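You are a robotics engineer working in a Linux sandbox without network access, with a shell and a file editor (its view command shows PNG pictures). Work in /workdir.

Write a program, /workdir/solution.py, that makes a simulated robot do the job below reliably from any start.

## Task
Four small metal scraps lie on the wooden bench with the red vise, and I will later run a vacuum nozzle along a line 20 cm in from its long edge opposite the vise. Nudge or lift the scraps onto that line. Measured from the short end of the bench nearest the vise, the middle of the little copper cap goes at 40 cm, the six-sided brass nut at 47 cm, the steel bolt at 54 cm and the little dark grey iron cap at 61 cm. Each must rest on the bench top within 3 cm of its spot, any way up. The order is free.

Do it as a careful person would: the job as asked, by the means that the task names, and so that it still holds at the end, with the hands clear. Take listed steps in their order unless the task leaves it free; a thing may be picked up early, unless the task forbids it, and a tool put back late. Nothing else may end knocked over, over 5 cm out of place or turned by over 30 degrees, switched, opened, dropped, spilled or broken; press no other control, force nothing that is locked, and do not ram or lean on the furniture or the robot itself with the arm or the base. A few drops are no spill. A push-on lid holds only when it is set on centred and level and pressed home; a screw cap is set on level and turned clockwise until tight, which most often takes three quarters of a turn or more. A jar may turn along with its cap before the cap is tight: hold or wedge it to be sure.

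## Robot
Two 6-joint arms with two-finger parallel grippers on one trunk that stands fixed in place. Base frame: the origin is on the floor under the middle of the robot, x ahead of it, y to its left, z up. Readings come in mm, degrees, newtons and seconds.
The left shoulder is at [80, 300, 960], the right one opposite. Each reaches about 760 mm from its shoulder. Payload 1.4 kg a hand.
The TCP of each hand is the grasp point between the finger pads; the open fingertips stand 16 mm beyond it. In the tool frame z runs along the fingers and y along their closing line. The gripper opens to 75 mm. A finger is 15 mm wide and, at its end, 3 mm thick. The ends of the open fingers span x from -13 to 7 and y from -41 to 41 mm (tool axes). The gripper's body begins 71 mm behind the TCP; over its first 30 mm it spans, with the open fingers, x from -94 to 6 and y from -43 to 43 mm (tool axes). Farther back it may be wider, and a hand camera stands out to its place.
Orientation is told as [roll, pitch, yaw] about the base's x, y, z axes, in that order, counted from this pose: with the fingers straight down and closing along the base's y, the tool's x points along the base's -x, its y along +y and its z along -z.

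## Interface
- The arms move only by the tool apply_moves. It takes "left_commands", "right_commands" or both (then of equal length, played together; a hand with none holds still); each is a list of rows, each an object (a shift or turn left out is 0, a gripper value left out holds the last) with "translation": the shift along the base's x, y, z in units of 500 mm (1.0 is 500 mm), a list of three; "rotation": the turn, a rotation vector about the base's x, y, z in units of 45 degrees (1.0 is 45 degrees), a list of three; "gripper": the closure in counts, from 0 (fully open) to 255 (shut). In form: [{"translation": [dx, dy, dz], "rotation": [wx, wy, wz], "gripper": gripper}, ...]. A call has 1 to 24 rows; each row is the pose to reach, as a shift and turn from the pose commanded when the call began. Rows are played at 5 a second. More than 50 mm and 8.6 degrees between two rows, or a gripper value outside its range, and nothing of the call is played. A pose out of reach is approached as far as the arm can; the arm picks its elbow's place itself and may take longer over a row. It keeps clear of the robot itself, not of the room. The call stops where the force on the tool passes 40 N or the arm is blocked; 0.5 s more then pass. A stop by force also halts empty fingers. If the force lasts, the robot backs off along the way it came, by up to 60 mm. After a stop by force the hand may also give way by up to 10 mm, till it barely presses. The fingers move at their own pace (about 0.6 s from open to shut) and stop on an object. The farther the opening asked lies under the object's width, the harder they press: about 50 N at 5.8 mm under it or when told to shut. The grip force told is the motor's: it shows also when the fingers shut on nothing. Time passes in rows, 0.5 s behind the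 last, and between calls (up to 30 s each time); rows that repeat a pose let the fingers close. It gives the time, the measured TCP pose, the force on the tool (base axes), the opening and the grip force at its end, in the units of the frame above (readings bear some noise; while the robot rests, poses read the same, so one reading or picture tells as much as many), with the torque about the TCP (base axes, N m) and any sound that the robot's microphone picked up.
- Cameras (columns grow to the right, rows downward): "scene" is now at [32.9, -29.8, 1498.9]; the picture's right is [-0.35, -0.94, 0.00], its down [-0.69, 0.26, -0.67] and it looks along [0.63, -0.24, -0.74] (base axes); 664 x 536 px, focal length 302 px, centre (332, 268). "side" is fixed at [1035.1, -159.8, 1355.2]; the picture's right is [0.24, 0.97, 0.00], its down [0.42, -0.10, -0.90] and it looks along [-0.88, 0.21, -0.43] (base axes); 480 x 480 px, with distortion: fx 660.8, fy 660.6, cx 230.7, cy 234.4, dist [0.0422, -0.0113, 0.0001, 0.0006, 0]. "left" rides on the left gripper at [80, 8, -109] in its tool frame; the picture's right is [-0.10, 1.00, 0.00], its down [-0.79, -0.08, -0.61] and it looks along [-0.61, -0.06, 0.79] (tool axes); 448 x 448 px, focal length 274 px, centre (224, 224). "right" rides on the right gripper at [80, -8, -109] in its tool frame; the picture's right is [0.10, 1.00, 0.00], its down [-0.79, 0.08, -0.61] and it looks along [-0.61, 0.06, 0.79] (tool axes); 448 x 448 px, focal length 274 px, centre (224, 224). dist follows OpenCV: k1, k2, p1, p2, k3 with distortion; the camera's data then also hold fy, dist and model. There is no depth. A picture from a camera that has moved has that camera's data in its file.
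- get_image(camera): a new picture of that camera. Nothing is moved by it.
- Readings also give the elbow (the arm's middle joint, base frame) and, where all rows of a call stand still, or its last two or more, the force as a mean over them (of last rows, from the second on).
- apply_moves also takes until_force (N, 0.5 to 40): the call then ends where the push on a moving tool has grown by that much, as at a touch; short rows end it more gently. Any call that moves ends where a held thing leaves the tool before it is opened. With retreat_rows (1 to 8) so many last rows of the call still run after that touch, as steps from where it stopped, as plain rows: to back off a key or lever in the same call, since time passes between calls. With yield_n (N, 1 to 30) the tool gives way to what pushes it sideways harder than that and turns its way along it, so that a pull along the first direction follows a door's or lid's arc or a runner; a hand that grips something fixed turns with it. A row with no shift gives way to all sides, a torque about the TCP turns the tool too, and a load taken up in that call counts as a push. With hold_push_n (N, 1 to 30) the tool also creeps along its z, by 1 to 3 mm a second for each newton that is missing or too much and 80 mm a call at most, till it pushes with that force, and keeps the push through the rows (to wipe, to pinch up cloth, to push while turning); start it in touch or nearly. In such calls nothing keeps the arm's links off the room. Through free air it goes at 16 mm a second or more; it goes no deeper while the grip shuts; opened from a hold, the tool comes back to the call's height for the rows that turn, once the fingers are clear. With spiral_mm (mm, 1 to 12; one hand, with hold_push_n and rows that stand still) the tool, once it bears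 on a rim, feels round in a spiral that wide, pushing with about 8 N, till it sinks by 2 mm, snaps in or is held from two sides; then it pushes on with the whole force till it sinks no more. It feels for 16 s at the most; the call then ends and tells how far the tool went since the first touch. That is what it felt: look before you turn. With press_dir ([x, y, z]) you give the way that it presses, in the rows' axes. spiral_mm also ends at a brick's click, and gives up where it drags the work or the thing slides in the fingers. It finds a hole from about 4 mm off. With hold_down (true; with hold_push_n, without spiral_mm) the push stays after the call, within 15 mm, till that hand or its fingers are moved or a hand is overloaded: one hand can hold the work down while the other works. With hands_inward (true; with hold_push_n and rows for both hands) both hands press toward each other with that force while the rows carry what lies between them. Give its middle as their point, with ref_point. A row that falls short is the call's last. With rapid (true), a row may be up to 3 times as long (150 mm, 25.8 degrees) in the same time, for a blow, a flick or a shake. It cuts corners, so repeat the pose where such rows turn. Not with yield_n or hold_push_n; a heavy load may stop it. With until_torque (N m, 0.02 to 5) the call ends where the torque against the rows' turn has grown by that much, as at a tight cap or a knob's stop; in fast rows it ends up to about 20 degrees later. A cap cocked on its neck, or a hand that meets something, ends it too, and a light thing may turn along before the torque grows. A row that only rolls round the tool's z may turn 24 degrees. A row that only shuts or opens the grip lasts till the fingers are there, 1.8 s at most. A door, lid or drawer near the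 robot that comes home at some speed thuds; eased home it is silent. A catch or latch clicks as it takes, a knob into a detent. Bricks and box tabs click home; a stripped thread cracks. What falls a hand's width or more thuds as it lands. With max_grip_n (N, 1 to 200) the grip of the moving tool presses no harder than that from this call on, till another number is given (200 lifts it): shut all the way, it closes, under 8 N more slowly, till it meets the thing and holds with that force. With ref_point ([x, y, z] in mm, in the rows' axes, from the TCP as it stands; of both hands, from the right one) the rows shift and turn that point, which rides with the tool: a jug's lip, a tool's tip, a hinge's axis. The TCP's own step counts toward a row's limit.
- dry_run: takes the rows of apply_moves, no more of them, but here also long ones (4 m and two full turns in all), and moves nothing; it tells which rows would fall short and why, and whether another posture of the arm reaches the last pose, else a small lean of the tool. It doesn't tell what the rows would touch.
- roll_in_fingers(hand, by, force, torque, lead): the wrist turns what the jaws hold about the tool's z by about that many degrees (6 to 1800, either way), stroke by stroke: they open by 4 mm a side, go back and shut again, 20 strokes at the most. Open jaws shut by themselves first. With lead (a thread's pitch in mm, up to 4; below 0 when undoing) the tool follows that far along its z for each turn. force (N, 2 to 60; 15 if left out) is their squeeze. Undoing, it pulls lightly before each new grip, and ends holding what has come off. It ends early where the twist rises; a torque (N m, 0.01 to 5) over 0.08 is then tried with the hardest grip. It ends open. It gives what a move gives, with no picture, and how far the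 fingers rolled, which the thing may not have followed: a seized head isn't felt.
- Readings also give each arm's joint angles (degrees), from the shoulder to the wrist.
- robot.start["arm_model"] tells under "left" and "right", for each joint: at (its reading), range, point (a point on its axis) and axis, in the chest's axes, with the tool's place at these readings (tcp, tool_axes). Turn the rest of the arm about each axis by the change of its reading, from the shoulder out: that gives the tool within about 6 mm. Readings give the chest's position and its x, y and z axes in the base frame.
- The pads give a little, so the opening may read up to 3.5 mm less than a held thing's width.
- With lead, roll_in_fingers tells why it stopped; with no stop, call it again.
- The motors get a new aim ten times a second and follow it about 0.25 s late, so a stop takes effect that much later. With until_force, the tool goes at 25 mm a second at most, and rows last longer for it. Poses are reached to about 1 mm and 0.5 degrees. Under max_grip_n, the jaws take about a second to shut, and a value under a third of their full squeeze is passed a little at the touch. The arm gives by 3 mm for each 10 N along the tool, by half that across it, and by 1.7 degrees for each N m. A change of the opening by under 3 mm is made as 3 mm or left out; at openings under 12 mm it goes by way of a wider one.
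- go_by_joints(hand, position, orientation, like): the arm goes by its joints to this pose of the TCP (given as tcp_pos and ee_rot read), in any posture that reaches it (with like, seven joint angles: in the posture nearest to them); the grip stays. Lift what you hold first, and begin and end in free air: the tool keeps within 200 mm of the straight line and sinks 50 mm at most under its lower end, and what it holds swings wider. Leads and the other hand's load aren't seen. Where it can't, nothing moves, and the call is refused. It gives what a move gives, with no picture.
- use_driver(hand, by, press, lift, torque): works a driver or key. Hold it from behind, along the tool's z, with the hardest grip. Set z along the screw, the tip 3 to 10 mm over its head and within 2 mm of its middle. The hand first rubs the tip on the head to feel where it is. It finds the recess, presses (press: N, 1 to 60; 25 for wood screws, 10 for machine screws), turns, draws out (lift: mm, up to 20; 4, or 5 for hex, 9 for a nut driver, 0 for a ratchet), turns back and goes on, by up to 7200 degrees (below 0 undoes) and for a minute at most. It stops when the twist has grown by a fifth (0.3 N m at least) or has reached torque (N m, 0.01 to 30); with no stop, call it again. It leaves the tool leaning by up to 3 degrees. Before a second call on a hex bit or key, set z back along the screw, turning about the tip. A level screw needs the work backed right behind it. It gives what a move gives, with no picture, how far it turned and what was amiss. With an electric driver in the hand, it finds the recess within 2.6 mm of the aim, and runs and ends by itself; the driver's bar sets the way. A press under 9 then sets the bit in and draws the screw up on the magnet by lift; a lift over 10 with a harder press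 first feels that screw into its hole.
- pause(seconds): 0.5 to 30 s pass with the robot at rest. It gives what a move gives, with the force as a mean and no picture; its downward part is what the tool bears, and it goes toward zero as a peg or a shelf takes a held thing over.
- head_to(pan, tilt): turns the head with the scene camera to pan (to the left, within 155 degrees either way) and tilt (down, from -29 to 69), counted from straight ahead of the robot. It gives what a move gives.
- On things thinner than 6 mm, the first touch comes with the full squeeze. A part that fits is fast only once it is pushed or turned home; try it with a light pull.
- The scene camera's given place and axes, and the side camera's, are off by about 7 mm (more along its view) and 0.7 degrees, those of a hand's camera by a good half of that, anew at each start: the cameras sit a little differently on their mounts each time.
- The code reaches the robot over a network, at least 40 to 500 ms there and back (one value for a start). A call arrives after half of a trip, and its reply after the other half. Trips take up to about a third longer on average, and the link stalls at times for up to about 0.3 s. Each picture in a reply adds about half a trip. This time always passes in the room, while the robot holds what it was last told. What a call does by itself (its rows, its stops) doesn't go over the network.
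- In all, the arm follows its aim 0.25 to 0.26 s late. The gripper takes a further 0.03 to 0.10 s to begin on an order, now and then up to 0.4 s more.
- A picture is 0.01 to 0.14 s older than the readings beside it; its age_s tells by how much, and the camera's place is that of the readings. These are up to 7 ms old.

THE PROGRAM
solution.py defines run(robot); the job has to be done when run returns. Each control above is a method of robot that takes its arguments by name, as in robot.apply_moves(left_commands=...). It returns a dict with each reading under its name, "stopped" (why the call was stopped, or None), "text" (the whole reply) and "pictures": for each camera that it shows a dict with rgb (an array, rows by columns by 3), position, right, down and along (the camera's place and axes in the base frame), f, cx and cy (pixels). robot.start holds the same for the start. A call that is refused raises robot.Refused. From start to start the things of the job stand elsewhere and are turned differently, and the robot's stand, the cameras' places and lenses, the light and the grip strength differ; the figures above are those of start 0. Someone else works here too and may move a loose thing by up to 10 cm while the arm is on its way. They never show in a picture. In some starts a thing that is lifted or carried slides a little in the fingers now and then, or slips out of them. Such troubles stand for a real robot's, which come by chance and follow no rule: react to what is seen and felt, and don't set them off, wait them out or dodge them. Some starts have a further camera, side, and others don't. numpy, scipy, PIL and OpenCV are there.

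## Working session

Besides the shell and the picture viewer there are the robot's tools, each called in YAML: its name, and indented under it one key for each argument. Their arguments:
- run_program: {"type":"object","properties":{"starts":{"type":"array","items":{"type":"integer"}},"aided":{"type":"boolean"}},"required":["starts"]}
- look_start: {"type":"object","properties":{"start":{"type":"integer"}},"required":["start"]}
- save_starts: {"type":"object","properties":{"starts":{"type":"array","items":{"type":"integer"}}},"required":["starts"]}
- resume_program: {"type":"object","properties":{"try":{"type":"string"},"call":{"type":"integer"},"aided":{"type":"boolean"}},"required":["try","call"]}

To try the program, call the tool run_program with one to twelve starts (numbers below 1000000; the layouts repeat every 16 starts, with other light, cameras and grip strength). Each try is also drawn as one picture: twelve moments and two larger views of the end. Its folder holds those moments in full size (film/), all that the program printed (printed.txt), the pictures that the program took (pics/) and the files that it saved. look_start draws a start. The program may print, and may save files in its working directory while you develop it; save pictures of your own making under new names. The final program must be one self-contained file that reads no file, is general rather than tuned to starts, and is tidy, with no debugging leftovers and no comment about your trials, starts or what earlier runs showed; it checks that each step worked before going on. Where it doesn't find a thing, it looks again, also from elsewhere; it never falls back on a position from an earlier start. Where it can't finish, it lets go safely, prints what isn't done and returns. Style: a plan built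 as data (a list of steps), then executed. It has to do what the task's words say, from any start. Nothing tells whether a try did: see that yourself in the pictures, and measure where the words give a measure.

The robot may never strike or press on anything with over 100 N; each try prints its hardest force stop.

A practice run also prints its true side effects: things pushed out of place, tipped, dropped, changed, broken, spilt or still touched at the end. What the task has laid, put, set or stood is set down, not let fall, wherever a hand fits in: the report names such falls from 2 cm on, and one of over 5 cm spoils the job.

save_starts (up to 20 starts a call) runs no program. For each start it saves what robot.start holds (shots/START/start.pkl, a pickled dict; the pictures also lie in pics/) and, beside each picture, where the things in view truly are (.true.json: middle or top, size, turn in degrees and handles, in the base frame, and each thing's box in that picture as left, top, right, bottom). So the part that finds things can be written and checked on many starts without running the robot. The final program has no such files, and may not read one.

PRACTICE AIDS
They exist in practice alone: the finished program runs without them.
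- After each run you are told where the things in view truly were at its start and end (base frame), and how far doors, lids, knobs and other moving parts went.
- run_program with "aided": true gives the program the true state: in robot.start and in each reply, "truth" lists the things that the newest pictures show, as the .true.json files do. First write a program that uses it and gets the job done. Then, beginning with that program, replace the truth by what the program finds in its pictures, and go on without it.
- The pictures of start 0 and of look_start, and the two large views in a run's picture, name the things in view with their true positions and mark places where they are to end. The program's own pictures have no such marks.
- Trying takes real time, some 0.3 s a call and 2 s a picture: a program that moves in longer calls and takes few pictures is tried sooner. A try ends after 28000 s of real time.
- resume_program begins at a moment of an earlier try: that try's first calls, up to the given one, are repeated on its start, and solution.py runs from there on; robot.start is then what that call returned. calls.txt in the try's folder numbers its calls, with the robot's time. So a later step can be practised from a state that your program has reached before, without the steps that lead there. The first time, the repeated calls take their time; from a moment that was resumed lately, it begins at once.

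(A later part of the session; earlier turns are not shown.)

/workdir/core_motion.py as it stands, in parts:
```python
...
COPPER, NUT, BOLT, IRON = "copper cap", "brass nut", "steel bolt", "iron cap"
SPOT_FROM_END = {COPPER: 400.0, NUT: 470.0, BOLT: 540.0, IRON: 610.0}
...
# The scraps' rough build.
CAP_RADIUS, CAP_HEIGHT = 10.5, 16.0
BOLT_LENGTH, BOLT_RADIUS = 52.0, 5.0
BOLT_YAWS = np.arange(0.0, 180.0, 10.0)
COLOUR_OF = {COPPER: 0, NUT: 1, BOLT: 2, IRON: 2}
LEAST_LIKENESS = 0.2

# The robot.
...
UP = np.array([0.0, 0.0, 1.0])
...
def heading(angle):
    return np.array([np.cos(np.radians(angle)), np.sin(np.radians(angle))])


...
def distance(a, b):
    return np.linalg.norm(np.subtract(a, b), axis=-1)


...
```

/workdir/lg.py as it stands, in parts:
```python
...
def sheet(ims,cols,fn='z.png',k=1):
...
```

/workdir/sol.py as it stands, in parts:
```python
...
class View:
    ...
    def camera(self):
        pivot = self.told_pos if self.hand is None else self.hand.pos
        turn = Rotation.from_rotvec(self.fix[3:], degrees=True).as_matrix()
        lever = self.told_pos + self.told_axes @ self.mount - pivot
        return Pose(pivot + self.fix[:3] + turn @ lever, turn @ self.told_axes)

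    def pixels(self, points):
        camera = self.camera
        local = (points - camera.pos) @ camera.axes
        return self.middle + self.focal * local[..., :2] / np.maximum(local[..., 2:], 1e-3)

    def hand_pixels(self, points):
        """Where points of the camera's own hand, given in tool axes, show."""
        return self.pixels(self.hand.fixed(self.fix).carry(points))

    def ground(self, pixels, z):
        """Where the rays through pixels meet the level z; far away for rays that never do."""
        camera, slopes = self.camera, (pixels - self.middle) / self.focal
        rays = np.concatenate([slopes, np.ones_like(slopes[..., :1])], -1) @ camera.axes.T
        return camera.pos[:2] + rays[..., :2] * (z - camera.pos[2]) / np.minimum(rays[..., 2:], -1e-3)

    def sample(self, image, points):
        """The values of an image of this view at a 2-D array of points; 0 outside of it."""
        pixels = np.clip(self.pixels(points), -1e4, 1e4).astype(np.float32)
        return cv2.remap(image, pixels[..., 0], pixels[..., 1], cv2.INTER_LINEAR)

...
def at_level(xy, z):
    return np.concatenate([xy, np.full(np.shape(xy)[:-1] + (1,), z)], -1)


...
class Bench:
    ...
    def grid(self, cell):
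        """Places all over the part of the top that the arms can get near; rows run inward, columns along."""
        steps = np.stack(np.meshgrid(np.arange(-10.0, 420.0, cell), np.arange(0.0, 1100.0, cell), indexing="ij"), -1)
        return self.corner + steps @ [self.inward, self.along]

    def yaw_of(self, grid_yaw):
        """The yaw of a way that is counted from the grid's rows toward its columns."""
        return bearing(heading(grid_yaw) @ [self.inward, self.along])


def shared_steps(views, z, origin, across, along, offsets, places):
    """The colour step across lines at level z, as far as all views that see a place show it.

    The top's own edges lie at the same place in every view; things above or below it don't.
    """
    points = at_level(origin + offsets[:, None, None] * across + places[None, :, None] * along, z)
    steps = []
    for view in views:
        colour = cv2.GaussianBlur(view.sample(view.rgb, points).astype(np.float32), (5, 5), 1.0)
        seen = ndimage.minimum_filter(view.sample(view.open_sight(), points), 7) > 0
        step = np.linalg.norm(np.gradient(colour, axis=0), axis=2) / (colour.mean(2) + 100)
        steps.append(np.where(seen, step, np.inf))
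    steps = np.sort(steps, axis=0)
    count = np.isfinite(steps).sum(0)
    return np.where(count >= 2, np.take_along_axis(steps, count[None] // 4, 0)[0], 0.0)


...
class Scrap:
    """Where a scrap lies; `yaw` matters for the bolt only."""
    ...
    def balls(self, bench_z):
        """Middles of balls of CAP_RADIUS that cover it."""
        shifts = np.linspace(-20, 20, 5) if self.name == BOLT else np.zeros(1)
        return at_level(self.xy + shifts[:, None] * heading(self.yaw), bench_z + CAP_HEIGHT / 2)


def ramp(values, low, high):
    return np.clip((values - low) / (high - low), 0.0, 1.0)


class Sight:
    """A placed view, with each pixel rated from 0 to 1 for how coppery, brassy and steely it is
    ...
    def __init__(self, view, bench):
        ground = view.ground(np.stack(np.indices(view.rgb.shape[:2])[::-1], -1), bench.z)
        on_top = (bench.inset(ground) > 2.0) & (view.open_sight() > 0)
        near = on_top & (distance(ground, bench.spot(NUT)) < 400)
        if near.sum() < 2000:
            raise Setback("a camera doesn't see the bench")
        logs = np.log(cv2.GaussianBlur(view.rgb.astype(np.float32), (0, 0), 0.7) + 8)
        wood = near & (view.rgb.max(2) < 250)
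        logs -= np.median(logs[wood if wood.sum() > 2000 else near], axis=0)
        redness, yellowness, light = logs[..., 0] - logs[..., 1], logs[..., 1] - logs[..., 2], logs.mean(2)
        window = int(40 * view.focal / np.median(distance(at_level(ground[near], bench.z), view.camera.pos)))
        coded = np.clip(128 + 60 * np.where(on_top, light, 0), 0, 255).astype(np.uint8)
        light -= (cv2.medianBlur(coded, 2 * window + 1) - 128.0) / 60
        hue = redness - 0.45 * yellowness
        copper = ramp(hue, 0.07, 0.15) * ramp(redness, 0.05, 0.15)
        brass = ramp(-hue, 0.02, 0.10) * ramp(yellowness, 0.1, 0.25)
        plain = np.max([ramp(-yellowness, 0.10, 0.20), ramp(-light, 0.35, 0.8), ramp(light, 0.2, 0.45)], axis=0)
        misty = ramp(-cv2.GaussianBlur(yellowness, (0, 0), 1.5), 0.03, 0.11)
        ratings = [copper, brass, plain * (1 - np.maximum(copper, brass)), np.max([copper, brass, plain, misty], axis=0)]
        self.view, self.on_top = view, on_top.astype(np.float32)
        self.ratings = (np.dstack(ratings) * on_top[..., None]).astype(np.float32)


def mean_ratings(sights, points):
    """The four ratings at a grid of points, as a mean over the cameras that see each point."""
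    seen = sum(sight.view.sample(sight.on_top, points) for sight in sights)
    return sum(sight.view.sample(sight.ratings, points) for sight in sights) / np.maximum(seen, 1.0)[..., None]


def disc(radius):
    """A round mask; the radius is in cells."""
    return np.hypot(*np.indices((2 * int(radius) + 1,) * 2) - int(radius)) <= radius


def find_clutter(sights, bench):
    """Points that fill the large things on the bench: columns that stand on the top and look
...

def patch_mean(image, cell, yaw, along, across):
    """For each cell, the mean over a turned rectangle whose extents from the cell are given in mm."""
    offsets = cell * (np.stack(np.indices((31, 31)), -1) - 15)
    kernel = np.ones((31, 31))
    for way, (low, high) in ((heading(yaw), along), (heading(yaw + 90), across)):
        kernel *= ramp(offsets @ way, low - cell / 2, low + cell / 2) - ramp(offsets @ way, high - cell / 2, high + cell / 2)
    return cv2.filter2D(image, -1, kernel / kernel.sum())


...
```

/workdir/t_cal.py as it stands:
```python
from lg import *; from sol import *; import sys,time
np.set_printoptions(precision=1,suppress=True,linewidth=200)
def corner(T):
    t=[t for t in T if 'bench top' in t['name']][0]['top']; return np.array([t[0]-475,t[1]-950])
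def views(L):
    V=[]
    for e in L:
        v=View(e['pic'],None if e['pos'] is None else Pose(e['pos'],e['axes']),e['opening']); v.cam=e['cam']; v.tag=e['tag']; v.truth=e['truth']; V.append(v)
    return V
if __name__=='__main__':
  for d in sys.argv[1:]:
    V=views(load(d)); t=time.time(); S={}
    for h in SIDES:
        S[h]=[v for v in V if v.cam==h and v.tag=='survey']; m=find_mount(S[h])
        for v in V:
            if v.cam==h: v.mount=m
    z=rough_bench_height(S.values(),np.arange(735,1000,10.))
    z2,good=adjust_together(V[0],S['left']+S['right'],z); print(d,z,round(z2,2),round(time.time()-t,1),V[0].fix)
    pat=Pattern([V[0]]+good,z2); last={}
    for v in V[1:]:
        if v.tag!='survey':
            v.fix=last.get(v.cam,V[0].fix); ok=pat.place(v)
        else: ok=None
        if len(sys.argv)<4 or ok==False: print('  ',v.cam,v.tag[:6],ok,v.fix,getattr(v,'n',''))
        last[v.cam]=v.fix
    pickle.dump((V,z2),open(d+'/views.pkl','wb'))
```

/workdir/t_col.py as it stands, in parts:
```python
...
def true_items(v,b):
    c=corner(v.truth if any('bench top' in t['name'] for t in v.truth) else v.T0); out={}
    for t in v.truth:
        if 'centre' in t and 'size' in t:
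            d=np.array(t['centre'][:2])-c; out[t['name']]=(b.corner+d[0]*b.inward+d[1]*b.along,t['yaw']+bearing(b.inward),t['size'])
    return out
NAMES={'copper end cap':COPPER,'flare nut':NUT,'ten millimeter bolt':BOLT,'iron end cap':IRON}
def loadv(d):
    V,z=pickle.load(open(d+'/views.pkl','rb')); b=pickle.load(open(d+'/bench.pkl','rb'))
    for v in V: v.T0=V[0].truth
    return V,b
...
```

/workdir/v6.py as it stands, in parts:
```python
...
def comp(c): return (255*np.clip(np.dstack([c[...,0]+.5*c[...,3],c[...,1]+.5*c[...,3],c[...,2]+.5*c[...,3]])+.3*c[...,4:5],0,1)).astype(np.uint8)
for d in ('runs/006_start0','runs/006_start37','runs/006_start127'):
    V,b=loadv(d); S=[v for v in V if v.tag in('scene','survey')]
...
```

```bash
cd /workdir && python - <<'E'
s=open('core_see.py').read()
s=s.replace('''        return at_level(self.xy + shifts[:, None] * heading(self.yaw), bench_z + CAP_HEIGHT / 2)
''','''        return at_level(self.xy + shifts[:, None] * heading(self.yaw), bench_z + MID_HEIGHT)

    def outline(self, view, bench_z, margin):
        """Places at mid height that show `margin` outside of its outline in a view."""
        circle = heading(np.arange(0.0, 360.0, 22.5)).T
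        if self.name == BOLT:
            axis, across = (np.append(heading(self.yaw + turn), 0.0) for turn in (0, 90))
            rim, half = (BOLT_RADIUS + margin) * circle @ [across, UP], (BOLT_LENGTH / 2 + margin) * axis
        else:
            rim, half = at_level((CAP_RADIUS + margin) * circle, 0.0), (MID_HEIGHT + margin) * UP
        corners = np.append(self.xy, bench_z + MID_HEIGHT) + np.vstack([rim - half, rim + half])
        hull = cv2.convexHull(view.ground(view.pixels(corners), bench_z + MID_HEIGHT).astype(np.float32))[:, 0]
        hull = np.vstack([hull, hull[:1]])
        run = np.append(0.0, np.cumsum(distance(hull[1:], hull[:-1])))
        return np.stack([np.interp(np.arange(40) / 40 * run[-1], run, column) for column in hull.T], -1)
''')
s=s[:s.index('def patch_mean')]+'''def fit_scrap(guess, sights, bench, reach, step, turns):
    """The scrap near a guess whose outline fits the pictures best, and how well (0 to 1)."""
    shifts = step * (np.argwhere(disc(reach / step)) - int(reach / step))
    sights = [sight for sight in sights if sight.view.shows(np.append(guess.xy, bench.z))]

    def rated(scrap, margin):
        total, seen = np.zeros((len(shifts), 4)), np.zeros(len(shifts))
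        for sight in sights:
            points = at_level(shifts[:, None] + scrap.outline(sight.view, bench.z, margin), bench.z + MID_HEIGHT)
            total += sight.view.sample(sight.ratings, points).mean(1)
            seen += sight.view.sample(sight.on_top, points).mean(1)
        return total[:, :3] / np.maximum(seen, 0.7)[:, None]

    fits = []
    for turn in turns if guess.name == BOLT else [0.0]:
        scrap = Scrap(guess.name, guess.xy, guess.yaw + turn)
        inside, outside = rated(scrap, -1.5), rated(scrap, 2.5)
        contrast = inside.sum(1) - outside.sum(1)
        best = contrast.argmax()
        copper, brass, _ = inside[best] / (inside[best].sum() + 1e-6)
        colour = {COPPER: copper - brass, NUT: brass - copper}.get(guess.name, 0.5 - copper - brass)
        fits.append((contrast[best] * ramp(colour, 0.0, 0.35), Scrap(guess.name, guess.xy + shifts[best], scrap.yaw)))
    return max(fits, key=lambda fit: fit[0])


def find_scraps(sights, bench, clutter):
    """The scraps that show: small things that stand alone, each named by its best fit."""
    cell = 2.0
    points = at_level(bench.grid(cell), bench.z + MID_HEIGHT)
    solid = mean_ratings(sights, points)[..., :3].sum(2)
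    small = cv2.GaussianBlur(solid, (0, 0), 6 / cell) - cv2.GaussianBlur(solid, (0, 0), 18 / cell)
    small *= clutter.query(points, distance_upper_bound=20.0)[0] > 12.0
    peaks = (small == ndimage.maximum_filter(small, int(24 / cell))) & (small > 0.1)
    places = points[peaks][np.argsort(-small[peaks])][:12, :2]
    fits = [fit_scrap(Scrap(name, xy), sights, bench, 20.0 if name == BOLT else 10.0, 2.5, np.arange(0.0, 180.0, 12.0))
            for xy in places for name in SPOT_FROM_END]
    DBG[:]=fits
    scraps = {}
    for score, scrap in sorted(fits, key=lambda fit: -fit[0]):
        if score > LEAST_FIT and scrap.name not in scraps and all(
                distance(scrap.xy, other.xy) > 1.6 * CAP_RADIUS for other in scraps.values()):
            scraps[scrap.name] = scrap
    return scraps
DBG=[]
'''
open('core_see.py','w').write(s)
s=open('core_bench.py').read()
s=s[:s.index('    def yaw_of')].rstrip()+'\n\n\n'+s[s.index('def shared_steps'):]
s=s.replace('; rows run inward, columns along','')
open('core_bench.py','w').write(s)
s=open('core_view.py').read()
s=s.replace('''    def hand_pixels(''','''    def shows(self, point):
        return bool(np.all(np.abs(self.pixels(point) - self.middle) < self.middle + 20))

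    def hand_pixels(''')
open('core_view.py','w').write(s)
s=open('core_motion.py').read()
s=s.replace('''BOLT_YAWS = np.arange(0.0, 180.0, 10.0)
COLOUR_OF = {COPPER: 0, NUT: 1, BOLT: 2, IRON: 2}
LEAST_LIKENESS = 0.2
''','LEAST_FIT = 0.3\n').replace('CAP_RADIUS, CAP_HEIGHT = 10.5, 16.0','CAP_RADIUS, MID_HEIGHT = 10.5, 8.0').replace('52.0, 5.0','52.0, 5.5')
open('core_motion.py','w').write(s)
E
cat core_motion.py core_view.py core_bench.py core_see.py > sol.py && cat > t_det.py <<'E'
from t_col import *
for d in sorted(glob.glob('runs/006_*'))+['runs/005_start1','runs/005_start10']:
  V,b=loadv(d)
  A=[Sight(v,b) for v in V if v.tag in('scene','survey')]; it=true_items(V[0],b)
  for nm,S in (('all',A),('AB',[A[i] for i in (0,1,2,5,6)]),('BD',[A[i] for i in (0,2,4,6,8)]),('sc',A[:1])) if len(A)==9 else (('all',A),):
    t=time.time(); C=find_clutter(S if nm!='sc' else A,b); R=find_scraps(S,b,cKDTree(C))
    o=''
    for (k,n) in NAMES.items():
        g=[max([0]+[f[0] for f in DBG if f[1].name==n and (distance(f[1].xy,it[k][0])<20)==near]) for near in (True,False)]
        o+=' | %.2f %.2f '%tuple(g)+(str(R[n].xy-it[k][0])+(' %d'%((R[n].yaw-it[k][1]+90)%180-90) if n==BOLT else '') if n in R else 'NONE')
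    print(d[9:],nm,o,len(DBG)//4,round(time.time()-t,1))
E
python t_det.py
```

```text
start0 all  | 0.51 0.25 [-1. -4.] | 0.67 0.00 [-0.5 -3.5] | 0.47 0.38 [-4.5 -4. ] 0 | 0.71 0.27 [-1. -2.] 12 1.8
start0 AB  | 0.52 0.26 [-3.5 -4. ] | 0.62 0.00 [ 0.  -3.5] | 0.43 0.33 [-4.5 -1.5] 0 | 0.68 0.28 [-0.5 -2. ] 12 1.1
start0 BD  | 0.48 0.26 [-3.5 -1.5] | 0.62 0.00 [ 0.  -3.5] | 0.46 0.37 [-5. -1.] 0 | 0.66 0.28 [-3. -4.] 12 1.1
start0 sc  | 0.37 0.30 [-0.5 -4. ] | 0.07 0.00 NONE | 0.36 0.32 [-7.5 -4. ] 11 | 0.57 0.37 [-3. -4.] 12 0.5
start110 all  | 0.52 0.24 [-0.5 -2.5] | 0.73 0.01 [-0.5 -2. ] | 0.39 0.43 [-2.5 -1.9] 0 | 0.72 0.22 [-1.5 -2. ] 12 2.0
start110 AB  | 0.46 0.26 [ 2. -2.] | 0.67 0.01 [ 2. -2.] | 0.38 0.40 [-56.7 144.2] 48 | 0.75 0.24 [-1. -2.] 12 1.3
start110 BD  | 0.54 0.25 [-0.5 -2.5] | 0.72 0.00 [-0. -2.] | 0.39 0.45 [-5.   0.6] 0 | 0.81 0.23 [-1. -2.] 12 1.3
start110 sc  | 0.36 0.26 [-14.5   5. ] | 0.67 0.01 [ 3. -2.] | 0.44 0.45 [-5.1 -6.5] -11 | 0.76 0.37 [-1. -2.] 12 0.6
start127 all  | 0.49 0.30 [-3.  -8.5] | 0.83 0.02 [ 0.4 -9. ] | 0.48 0.42 [ -5.5 -10.4] 12 | 0.72 0.30 [ -2.1 -12. ] 12 2.1
start127 AB  | 0.43 0.30 [-0.5 -8.5] | 0.78 0.02 [ 0.4 -9. ] | 0.42 0.38 [ -3.7 -10. ] 0 | 0.68 0.29 [ -2.1 -10. ] 12 1.3
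start127 BD  | 0.48 0.37 [-2.5 -6. ] | 0.88 0.03 [ 0.4 -9. ] | 0.48 0.40 [ -6.7 -10.5] 12 | 0.79 0.33 [ -2.1 -12. ] 12 1.3
start127 sc  | 0.38 0.36 [-2.  -8.5] | 0.82 0.01 [ 1.4 -9. ] | 0.35 0.47 [  76.9 -432.6] 12 | 0.71 0.32 [ -1.6 -12. ] 12 0.5
start19 all  | 0.59 0.25 [-2. -2.] | 0.79 0.00 [-0.5 -2. ] | 0.56 0.38 [-4. -3.] 0 | 0.82 0.34 [-1. -2.] 12 1.8
start19 AB  | 0.60 0.32 [-5.  -4.5] | 0.75 0.00 [ 0. -2.] | 0.52 0.32 [-2.  -5.5] 0 | 0.83 0.30 [-1. -2.] 12 1.2
start19 BD  | 0.60 0.25 [-5. -2.] | 0.77 0.00 [ 0. -2.] | 0.54 0.51 [-4. -5.] 0 | 0.88 0.58 [-1. -2.] 12 1.1
start19 sc  | 0.14 0.31 [ 325.  -141.5] | 0.76 0.00 [ 1.5 -2. ] | 0.32 0.51 [-116.  539.] 83 | 0.83 0.58 [-3. -2.] 12 0.6
start37 all  | 0.53 0.26 [-2.  -2.5] | 0.68 0.02 [-1.5 -4. ] | 0.52 0.39 [-3. -6.] 0 | 0.62 0.30 [ 0. -5.] 12 1.9
start37 AB  | 0.52 0.27 [-2. -5.] | 0.63 0.03 [ 1. -4.] | 0.52 0.27 [-3.5 -3.5] 0 | 0.63 0.29 [ 0. -5.] 12 1.3
start37 BD  | 0.53 0.29 [-1.5 -5. ] | 0.69 0.04 [-1. -4.] | 0.54 0.38 [-3. -6.] 0 | 0.66 0.34 [ 0.5 -4.5] 12 1.2
start37 sc  | 0.14 0.32 [232.5 679.5] | 0.51 0.10 [ 2.5 -4.5] | 0.36 0.34 [-3.5 -3.5] 0 | 0.53 0.51 [-1.5 -7. ] 12 0.6
start55 all  | 0.58 0.25 [-3.  -3.5] | 0.85 0.01 [-1.5 -4. ] | 0.57 0.36 [-3.9 -5. ] 0 | 0.75 0.38 [-3. -5.] 12 2.1
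start55 AB  | 0.65 0.26 [-3. -3.] | 0.81 0.02 [-1.5 -4. ] | 0.52 0.27 [-4.4 -5. ] 0 | 0.73 0.35 [-3. -5.] 12 1.3
start55 BD  | 0.56 0.28 [-3.  -3.5] | 0.87 0.03 [-1. -4.] | 0.55 0.36 [-3.9 -5. ] 0 | 0.76 0.40 [-2.5 -5. ] 11 1.2
start55 sc  | 0.05 0.32 [247.7 699.7] | 0.67 0.09 [ 0.  -4.1] | 0.30 0.36 [ 178.9 -407.2] 11 | 0.64 0.47 [-2.5 -5. ] 12 0.5
start75 all  | 0.58 0.21 [-1.   0.5] | 0.75 0.00 [-2.  2.] | 0.54 0.49 [-4.   2.5] 0 | 0.89 0.33 [0. 4.] 12 1.9
start75 AB  | 0.54 0.28 [-1.  1.] | 0.74 0.00 [-1.5  2. ] | 0.51 0.51 [-56.5  87.5] 59 | 0.89 0.34 [0. 4.] 12 1.2
start75 BD  | 0.56 0.21 [-3.   0.5] | 0.72 0.00 [-2.  2.] | 0.55 0.53 [-4.   2.5] 0 | 0.90 0.35 [0. 4.] 9 1.0
start75 sc  | 0.39 0.20 [-0.5  0.5] | 0.70 0.01 [-1.   2.5] | 0.42 0.46 [ 196.5 -465.5] 11 | 0.87 0.51 [-2.5  4. ] 12 0.6
start93 all  | 0.72 0.33 [-1. -4.] | 0.80 0.00 [-1. -4.] | 0.53 0.39 [-2.9 -3. ] 0 | 0.76 0.28 [ 1. -3.] 12 1.8
start93 AB  | 0.69 0.34 [-1.5 -4. ] | 0.78 0.00 [-1. -4.] | 0.55 0.38 [-2.9 -3.5] 0 | 0.83 0.27 [-1. -3.] 12 1.1
start93 BD  | 0.71 0.26 [-1. -4.] | 0.78 0.00 [-1. -4.] | 0.50 0.47 [-2.9 -5.5] 0 | 0.86 0.38 [-1. -3.] 12 1.1
start93 sc  | 0.29 0.31 [ 234.9 -124.4] | 0.37 0.00 [ 1.  -4.5] | 0.25 0.48 [ 230.2 -446.3] 11 | 0.81 0.58 [-1. -3.] 12 0.5
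start1 all  | 0.51 0.29 [-3.  -1.6] | 0.71 0.01 [-0.5 -2.1] | 0.48 0.28 [-2.3 -0.9] 0 | 0.77 0.24 [-2. -0.] 11 2.0
start1 AB  | 0.42 0.27 [-0.5 -1.1] | 0.66 0.01 [-0.5 -2.1] | 0.41 0.40 [-2.3 -0.9] 0 | 0.69 0.19 [-2. -0.] 12 1.3
start1 BD  | 0.46 0.21 [-0.5 -1.6] | 0.72 0.01 [-0.5 -2.1] | 0.51 0.39 [-2.4 -1.4] 0 | 0.77 0.28 [-2. -0.] 12 1.3
start1 sc  | 0.28 0.20 NONE | 0.49 0.02 [ 0.  -0.1] | 0.20 0.48 [  52.3 -447.9] 11 | 0.51 0.30 [-1.5  0.5] 10 0.5
start10 all  | 0.53 0.26 [ 0. -2.] | 0.83 0.00 [-0.5 -2. ] | 0.44 0.37 [-3. -1.] 0 | 0.63 0.25 [-0.5 -2. ] 12 2.2
start10 AB  | 0.45 0.26 [ 0. -2.] | 0.74 0.00 [ 1.5 -2. ] | 0.42 0.35 [-3. -1.] 0 | 0.57 0.22 [-0.5 -2. ] 12 1.3
start10 BD  | 0.49 0.25 [ 0.5 -2. ] | 0.81 0.00 [-0.5 -2. ] | 0.38 0.44 [ 80.5 278. ] 59 | 0.53 0.22 [ 0.  -1.5] 12 1.3
start10 sc  | 0.02 0.30 NONE | 0.52 0.01 [ 3. -2.] | 0.15 0.40 [  64.5 -442.5] 23 | 0.38 0.46 [ 0.  -1.5] 12 0.6
```

```bash
cd /workdir && cat > v9.py <<'E'
from t_col import *
ims=[]
for d in ['runs/006_start110','runs/006_start75','runs/006_start127','runs/005_start10']:
    V,b=loadv(d)
    S=[Sight(v,b) for v in V if v.tag in('scene','survey')]; it=true_items(V[0],b)
    C=find_clutter(S,b); R=find_scraps(S,b,cKDTree(C))
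    xy=b.grid(1.5); m=mean_ratings(S,at_level(xy,b.z+8))
    im=(255*np.clip(m[...,:1]*[1,0,0]+m[...,1:2]*[0,1,0]+m[...,2:3]*[.8,.8,.8],0,1)).astype(np.uint8)[::-1,::-1].copy()
    for f,s in DBG:
        if f>.24:
            u=(im.shape[1]-int((s.xy-b.corner)@b.along/1.5),im.shape[0]-int(((s.xy-b.corner)@b.inward+10)/1.5))
            cv2.putText(im,'%s%d'%(s.name[0],f*100),(u[0]+8,u[1]+11*list(SPOT_FROM_END).index(s.name)-11),0,.4,(255,255,0))
    ims.append(im)
sheet(ims,2)
E
python v9.py
```

```text
(no output)
```

View /workdir/z.png

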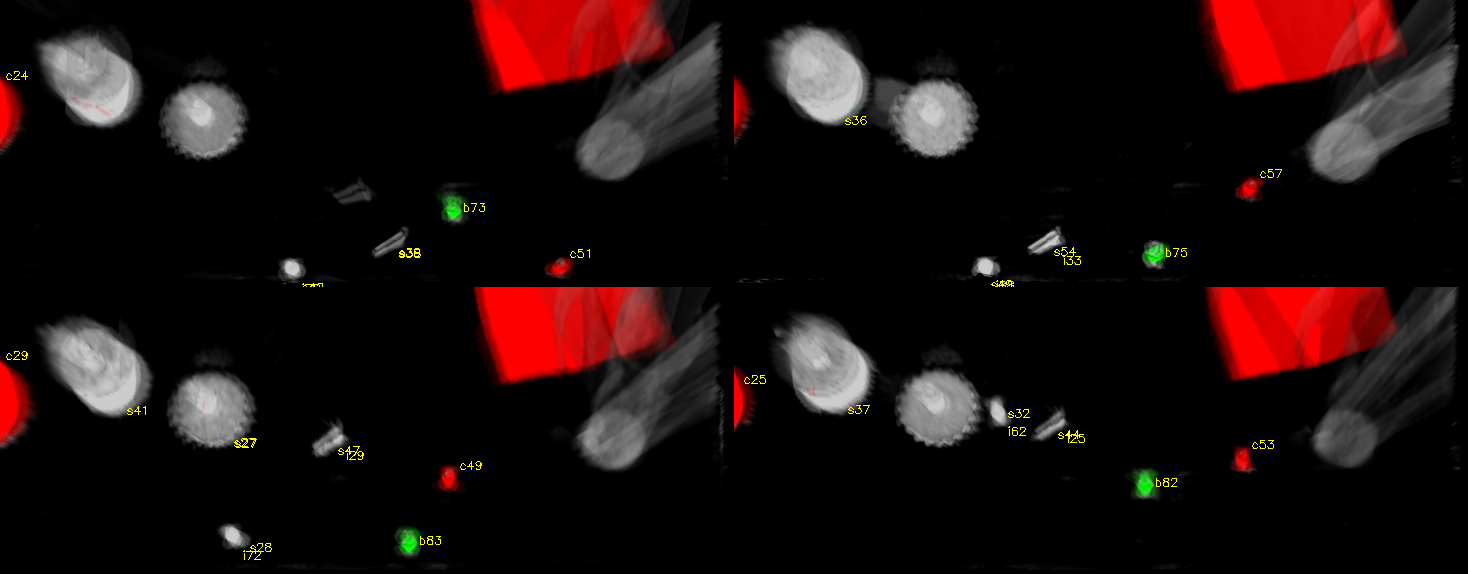

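```bash
cd /workdir && python - <<'E'
s=open('core_see.py').read()
a=s.index('    def rated(scrap, margin):'); b=s.index('def find_scraps')
s=s[:a]+'''    def rated(scrap, margin):
        """Per shift, the colours along the outline, and how solid its most solid third is."""
        colours, most, seen = np.zeros((len(shifts), 3)), np.zeros(len(shifts)), np.zeros(len(shifts))
        for sight in sights:
            points = at_level(shifts[:, None] + scrap.outline(sight.view, bench.z, margin), bench.z + MID_HEIGHT)
            ratings = sight.view.sample(sight.ratings, points)[..., :3]
            colours += ratings.mean(1)
            most += np.sort(ratings.sum(2), axis=1)[:, -points.shape[1] // 3:].mean(1)
            seen += sight.view.sample(sight.on_top, points).mean(1)
        return colours / np.maximum(seen, 0.7)[:, None], most / np.maximum(seen, 0.7)

    fits = []
    for turn in turns if guess.name == BOLT else [0.0]:
        scrap = Scrap(guess.name, guess.xy, guess.yaw + turn)
        (inside, _), (_, outside) = rated(scrap, -1.5), rated(scrap, 4.0)
        contrast = inside.sum(1) - outside
        best = contrast.argmax()
        copper, brass, _ = inside[best] / (inside[best].sum() + 1e-6)
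        colour = {COPPER: copper - brass, NUT: brass - copper}.get(guess.name, 0.5 - copper - brass)
        fits.append((contrast[best] * ramp(colour, 0.0, 0.35), Scrap(guess.name, guess.xy + shifts[best], scrap.yaw)))
    return max(fits, key=lambda fit: fit[0])


'''+s[b:]
open('core_see.py','w').write(s)
E
cat core_motion.py core_view.py core_bench.py core_see.py > sol.py && python t_det.py | grep -v ' sc '
```

```text
start0 all  | 0.42 0.00 [-3.5 -4. ] | 0.57 0.00 [-3.  -3.5] | 0.53 0.07 [-4.5 -4. ] 0 | 0.71 0.13 [-1. -2.] 12 2.2
start0 AB  | 0.53 0.00 [-3.5 -1.5] | 0.58 0.00 [-2.5 -3.5] | 0.49 0.09 [-4.5 -4. ] 0 | 0.67 0.16 [-0.5 -2. ] 12 1.4
start0 BD  | 0.48 0.00 [-3.5 -1.5] | 0.58 0.00 [-2.5 -3.5] | 0.52 0.11 [-5.  -3.5] 0 | 0.66 0.17 [-3. -4.] 12 1.4
start110 all  | 0.52 0.00 [-0.5 -2.5] | 0.76 0.01 [-0.5 -2. ] | 0.36 0.12 [-2.5 -4.4] 0 | 0.72 0.14 [-1.5 -2. ] 12 2.6
start110 AB  | 0.45 0.00 [ 2. -2.] | 0.70 0.01 [-0.5 -2. ] | 0.35 0.11 [-5.6  1. ] 0 | 0.75 0.24 [-1. -2.] 12 1.6
start110 BD  | 0.54 0.00 [-0.5 -2.5] | 0.74 0.00 [-0. -2.] | 0.38 0.11 [-5.   0.6] 0 | 0.81 0.14 [-1. -2.] 12 1.5
start127 all  | 0.49 0.00 [-3.  -8.5] | 0.85 0.02 [ 0.4 -9. ] | 0.48 0.11 [ -6.2 -10. ] 0 | 0.73 0.17 [ -2.1 -12. ] 12 2.6
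start127 AB  | 0.43 0.00 [-0.5 -8.5] | 0.79 0.02 [ 0.4 -9. ] | 0.43 0.11 [ -6.2 -10. ] 0 | 0.70 0.16 [ -2.1 -10. ] 12 1.5
start127 BD  | 0.48 0.00 [-2.5 -6. ] | 0.90 0.03 [ 0.4 -9. ] | 0.47 0.12 [-6.7 -8. ] 0 | 0.79 0.20 [ -2.1 -12. ] 12 1.7
start19 all  | 0.64 0.00 [-4.5 -2. ] | 0.82 0.00 [-3. -2.] | 0.56 0.05 [-4. -3.] 0 | 0.82 0.19 [-1. -2.] 12 2.2
start19 AB  | 0.62 0.00 [-5.  -4.5] | 0.75 0.00 [-2.5 -2. ] | 0.51 0.25 [-2.  -5.5] 0 | 0.84 0.38 [-1. -2.] 12 1.4
start19 BD  | 0.62 0.00 [-7.5 -2. ] | 0.82 0.00 [-2.5 -2. ] | 0.56 0.12 [-4. -5.] 0 | 0.90 0.27 [-1. -2.] 12 1.3
start37 all  | 0.47 0.00 [-2. -5.] | 0.67 0.02 [-1.5 -4. ] | 0.55 0.16 [-3. -6.] 0 | 0.62 0.12 [ 0. -5.] 12 2.1
start37 AB  | 0.49 0.03 [-2. -5.] | 0.55 0.03 [-1.5 -4. ] | 0.54 0.15 [-3.5 -3.5] 0 | 0.63 0.31 [ 0. -5.] 12 1.4
start37 BD  | 0.50 0.00 [-1.5 -5. ] | 0.70 0.04 [-1. -4.] | 0.57 0.19 [-3. -6.] 0 | 0.66 0.17 [ 0.5 -4.5] 12 1.4
start55 all  | 0.59 0.00 [-3. -1.] | 0.85 0.01 [-1.5 -4. ] | 0.59 0.12 [-3.9 -5. ] 0 | 0.76 0.23 [-3. -5.] 12 2.3
start55 AB  | 0.65 0.00 [-3. -3.] | 0.82 0.02 [-1.5 -4. ] | 0.54 0.12 [-4.4 -5. ] 0 | 0.73 0.21 [-3. -5.] 12 1.5
start55 BD  | 0.56 0.01 [-3.  -3.5] | 0.88 0.03 [-1. -4.] | 0.58 0.10 [-3.9 -5. ] 0 | 0.76 0.26 [-2.5 -5. ] 11 1.3
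start75 all  | 0.58 0.00 [-1.   0.5] | 0.71 0.00 [-2.  2.] | 0.52 0.24 [-4.   2.5] 0 | 0.88 0.13 [0. 4.] 12 2.1
start75 AB  | 0.55 0.00 [-1.  1.] | 0.70 0.00 [-4.  2.] | 0.47 0.24 [-4.   2.5] 0 | 0.89 0.15 [0. 4.] 12 1.4
start75 BD  | 0.57 0.00 [-3.   0.5] | 0.70 0.00 [-2.  2.] | 0.52 0.25 [-4.   2.5] 0 | 0.90 0.15 [0. 4.] 9 1.1
start93 all  | 0.71 0.00 [-1. -4.] | 0.84 0.00 [-1. -4.] | 0.54 0.08 [-2.9 -5.5] 0 | 0.77 0.15 [-1.5 -3. ] 12 2.1
start93 AB  | 0.69 0.01 [-1.5 -4. ] | 0.83 0.00 [-1. -4.] | 0.51 0.28 [-2.9 -3.5] 0 | 0.83 0.20 [-1. -3.] 12 1.3
start93 BD  | 0.71 0.00 [-1. -4.] | 0.83 0.00 [-1. -4.] | 0.54 0.15 [-2.9 -5.5] 0 | 0.87 0.18 [-1. -3.] 12 1.3
start1 all  | 0.51 0.00 [-0.5 -1.6] | 0.73 0.01 [-3.  -2.1] | 0.51 0.10 [-2.3 -0.9] 0 | 0.77 0.16 [-2. -0.] 11 2.4
start1 AB  | 0.43 0.00 [-0.5 -1.1] | 0.68 0.01 [-3.  -2.1] | 0.43 0.10 [-2.3 -0.9] 0 | 0.69 0.12 [-2. -0.] 12 1.6
start1 BD  | 0.48 0.00 [-0.5 -1.6] | 0.68 0.01 [-3.  -2.1] | 0.54 0.09 [-2.4 -1.4] 0 | 0.78 0.18 [-2. -0.] 12 1.6
start10 all  | 0.53 0.00 [ 0. -2.] | 0.86 0.00 [-0.5 -2. ] | 0.47 0.14 [-3. -1.] 0 | 0.50 0.15 [-0.5 -2. ] 12 2.7
start10 AB  | 0.45 0.00 [ 0. -2.] | 0.78 0.00 [ 1.5 -2. ] | 0.44 0.14 [-3. -1.] 0 | 0.50 0.12 [-0.5 -2. ] 12 1.7
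start10 BD  | 0.49 0.00 [-2.  -4.5] | 0.86 0.00 [-0.5 -2. ] | 0.40 0.20 [-3. -1.] 0 | 0.38 0.13 [ 0.  -1.5] 12 1.6
```

```bash
cd /workdir && python - <<'E'
s=open('core_see.py').read()
s=s.replace('''        self.ratings = (np.dstack(ratings) * on_top[..., None]).astype(np.float32)
''','''        self.ratings = (np.dstack(ratings) * on_top[..., None]).astype(np.float32)
        slopes = np.gradient(cv2.GaussianBlur(logs, (0, 0), 1.0), axis=(0, 1))
        self.edges = (np.tanh(np.linalg.norm(np.dstack(slopes), axis=2) / 0.2) * on_top).astype(np.float32)
''')
s=s.replace('''def find_scraps(''','''def sharpen(scrap, sight, bench):
    """A cap or nut, shifted a little so that its outline lies on the edges in a close picture."""
    shifts = 0.5 * (np.argwhere(disc(12)) - 12)
    points = at_level(shifts[:, None] + scrap.outline(sight.view, bench.z, 0.0), bench.z + MID_HEIGHT)
    return Scrap(scrap.name, scrap.xy + shifts[sight.view.sample(sight.edges, points).mean(1).argmax()], scrap.yaw)


def find_scraps(''')
open('core_see.py','w').write(s)
E
cat core_motion.py core_view.py core_bench.py core_see.py > sol.py && cat > t_hov.py <<'E'
from t_col import *
ims=[]
for d in sorted(glob.glob('runs/006_*'))+['runs/005_start1','runs/005_start10']:
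  V,b=loadv(d); o=''
  for k,n in NAMES.items():
    for j,v in enumerate([v for v in V if v.tag==k]):
        it=true_items(v,b)
        if k not in it: o+=' none'; continue
        S=Sight(v,b); g=Scrap(n,it[k][0]+[5,5],it[k][1]+10)
        f,s=fit_scrap(g,[S],b,24.,1.5,np.arange(-30,31,5.)); s2=sharpen(s,S,b) if n!=BOLT else s
        o+=' %.2f'%f+str(s2.xy-it[k][0])
        if j==1:
            P=np.r_[s2.xy,b.z+8]; u=v.pixels(P); kk=140/((70 if n==BOLT else 50)*v.focal/distance(P,v.camera.pos))
            im=cv2.warpAffine(v.rgb,np.array([[kk,0,70-kk*u[0]],[0,kk,70-kk*u[1]]]),(140,140),flags=cv2.INTER_CUBIC)
            for ss,c in ((s,(0,0,255)),(s2,(0,255,0))):
                for p in (v.pixels(at_level(ss.outline(v,b.z,0),b.z+8))-u)*kk+70: cv2.circle(im,tuple(p.round().astype(int)),1,c,-1)
            ims.append(im)
    o+=' |'
  print(d[14:],o)
sheet(ims,8,k=1.3)
E
python t_hov.py
```

```text
0  0.66[-0.5 -3. ] 0.67[-1. -3.] | 0.78[-2.5 -4. ] 0.86[-4.5 -5. ] | 0.82[-4.  2.] 0.66[ 0.5 -7. ] | 0.94[-1.5 -2. ] 0.85[-1.5 -1.5] |
110  0.74[ 1.  -2.5] 0.71[ 2.5 -3. ] | 0.97[ 0.  -2.5] 0.93[ 0. -1.] | 0.83[-13.   -5.5] 0.80[-2.5 -4. ] | 0.99[-1. -1.] 0.87[-0.5 -1. ] |
127  0.81[-0.5 -7.5] 0.78[-0.5 -7. ] | 0.93[-1. -9.] 0.89[-1.  -8.5] | 0.88[-5.5 -7. ] 0.82[-5.5 -7. ] | 0.92[ -2.  -10.5] 0.86[ -1.5 -10.5] |
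19  0.89[ 0.5 -2. ] 0.85[-1.5 -2. ] | 0.99[-2.5 -2.5] 1.00[-2.5 -2.5] | 0.84[-4.   0.5] 0.86[-4.   0.5] | 0.99[-2.  -1.5] 0.98[-2.5 -1.5] |
37  0.73[-18.  -9.] 0.82[-1. -3.] | 0.97[-2.5 -5.5] 0.97[-5.5 -7.5] | 0.82[-1.  -5.5] 0.76[-1. -4.] | 0.93[-1.  -4.5] 0.72[-1.5 -4.5] |
55  0.90[-2.5 -2.5] 0.87[-2.  -2.5] | 0.97[-3.5 -5. ] 0.93[-4.5 -5.5] | 0.74[ 0.5 -8.5] 0.62[ 0.5 -8.5] | 0.96[-3. -4.] 0.95[-3. -4.] |
75  0.87[-1.5  1. ] 0.82[-1.5  0.5] | 0.94[-3.5  2.5] 0.97[-3.5  2. ] | 0.76[-1.  2.] 0.53[-2.5  5. ] | 1.00[-1.   5.5] 0.99[-1.   5.5] |
93  0.83[-0.5 -3.5] 0.83[ 0. -3.] | 0.91[-1. -4.] 0.91[-1.  -3.5] | 0.83[-2.5 -2.5] 0.88[-2.5 -2.5] | 0.99[-1.  -2.5] 0.71[-3.  -2.5] |
1  0.62[-1. -2.] 0.82[-1.5 -2. ] | 0.98[-2.  -2.5] 0.99[-1.5 -2.5] | 0.88[-2.5  0.5] 0.89[-2.5  0.5] | 0.99[-1.   0.5] 0.88[-1.   0.5] |
10  0.84[-4. -2.] 0.79[-4.  -2.5] | 0.98[-1.  -3.5] 0.99[ 0.5 -4. ] | 0.92[-4. -1.] 0.93[-4. -1.] | 0.97[-1.5 -1. ] 0.91[-1.  -0.5] |
```

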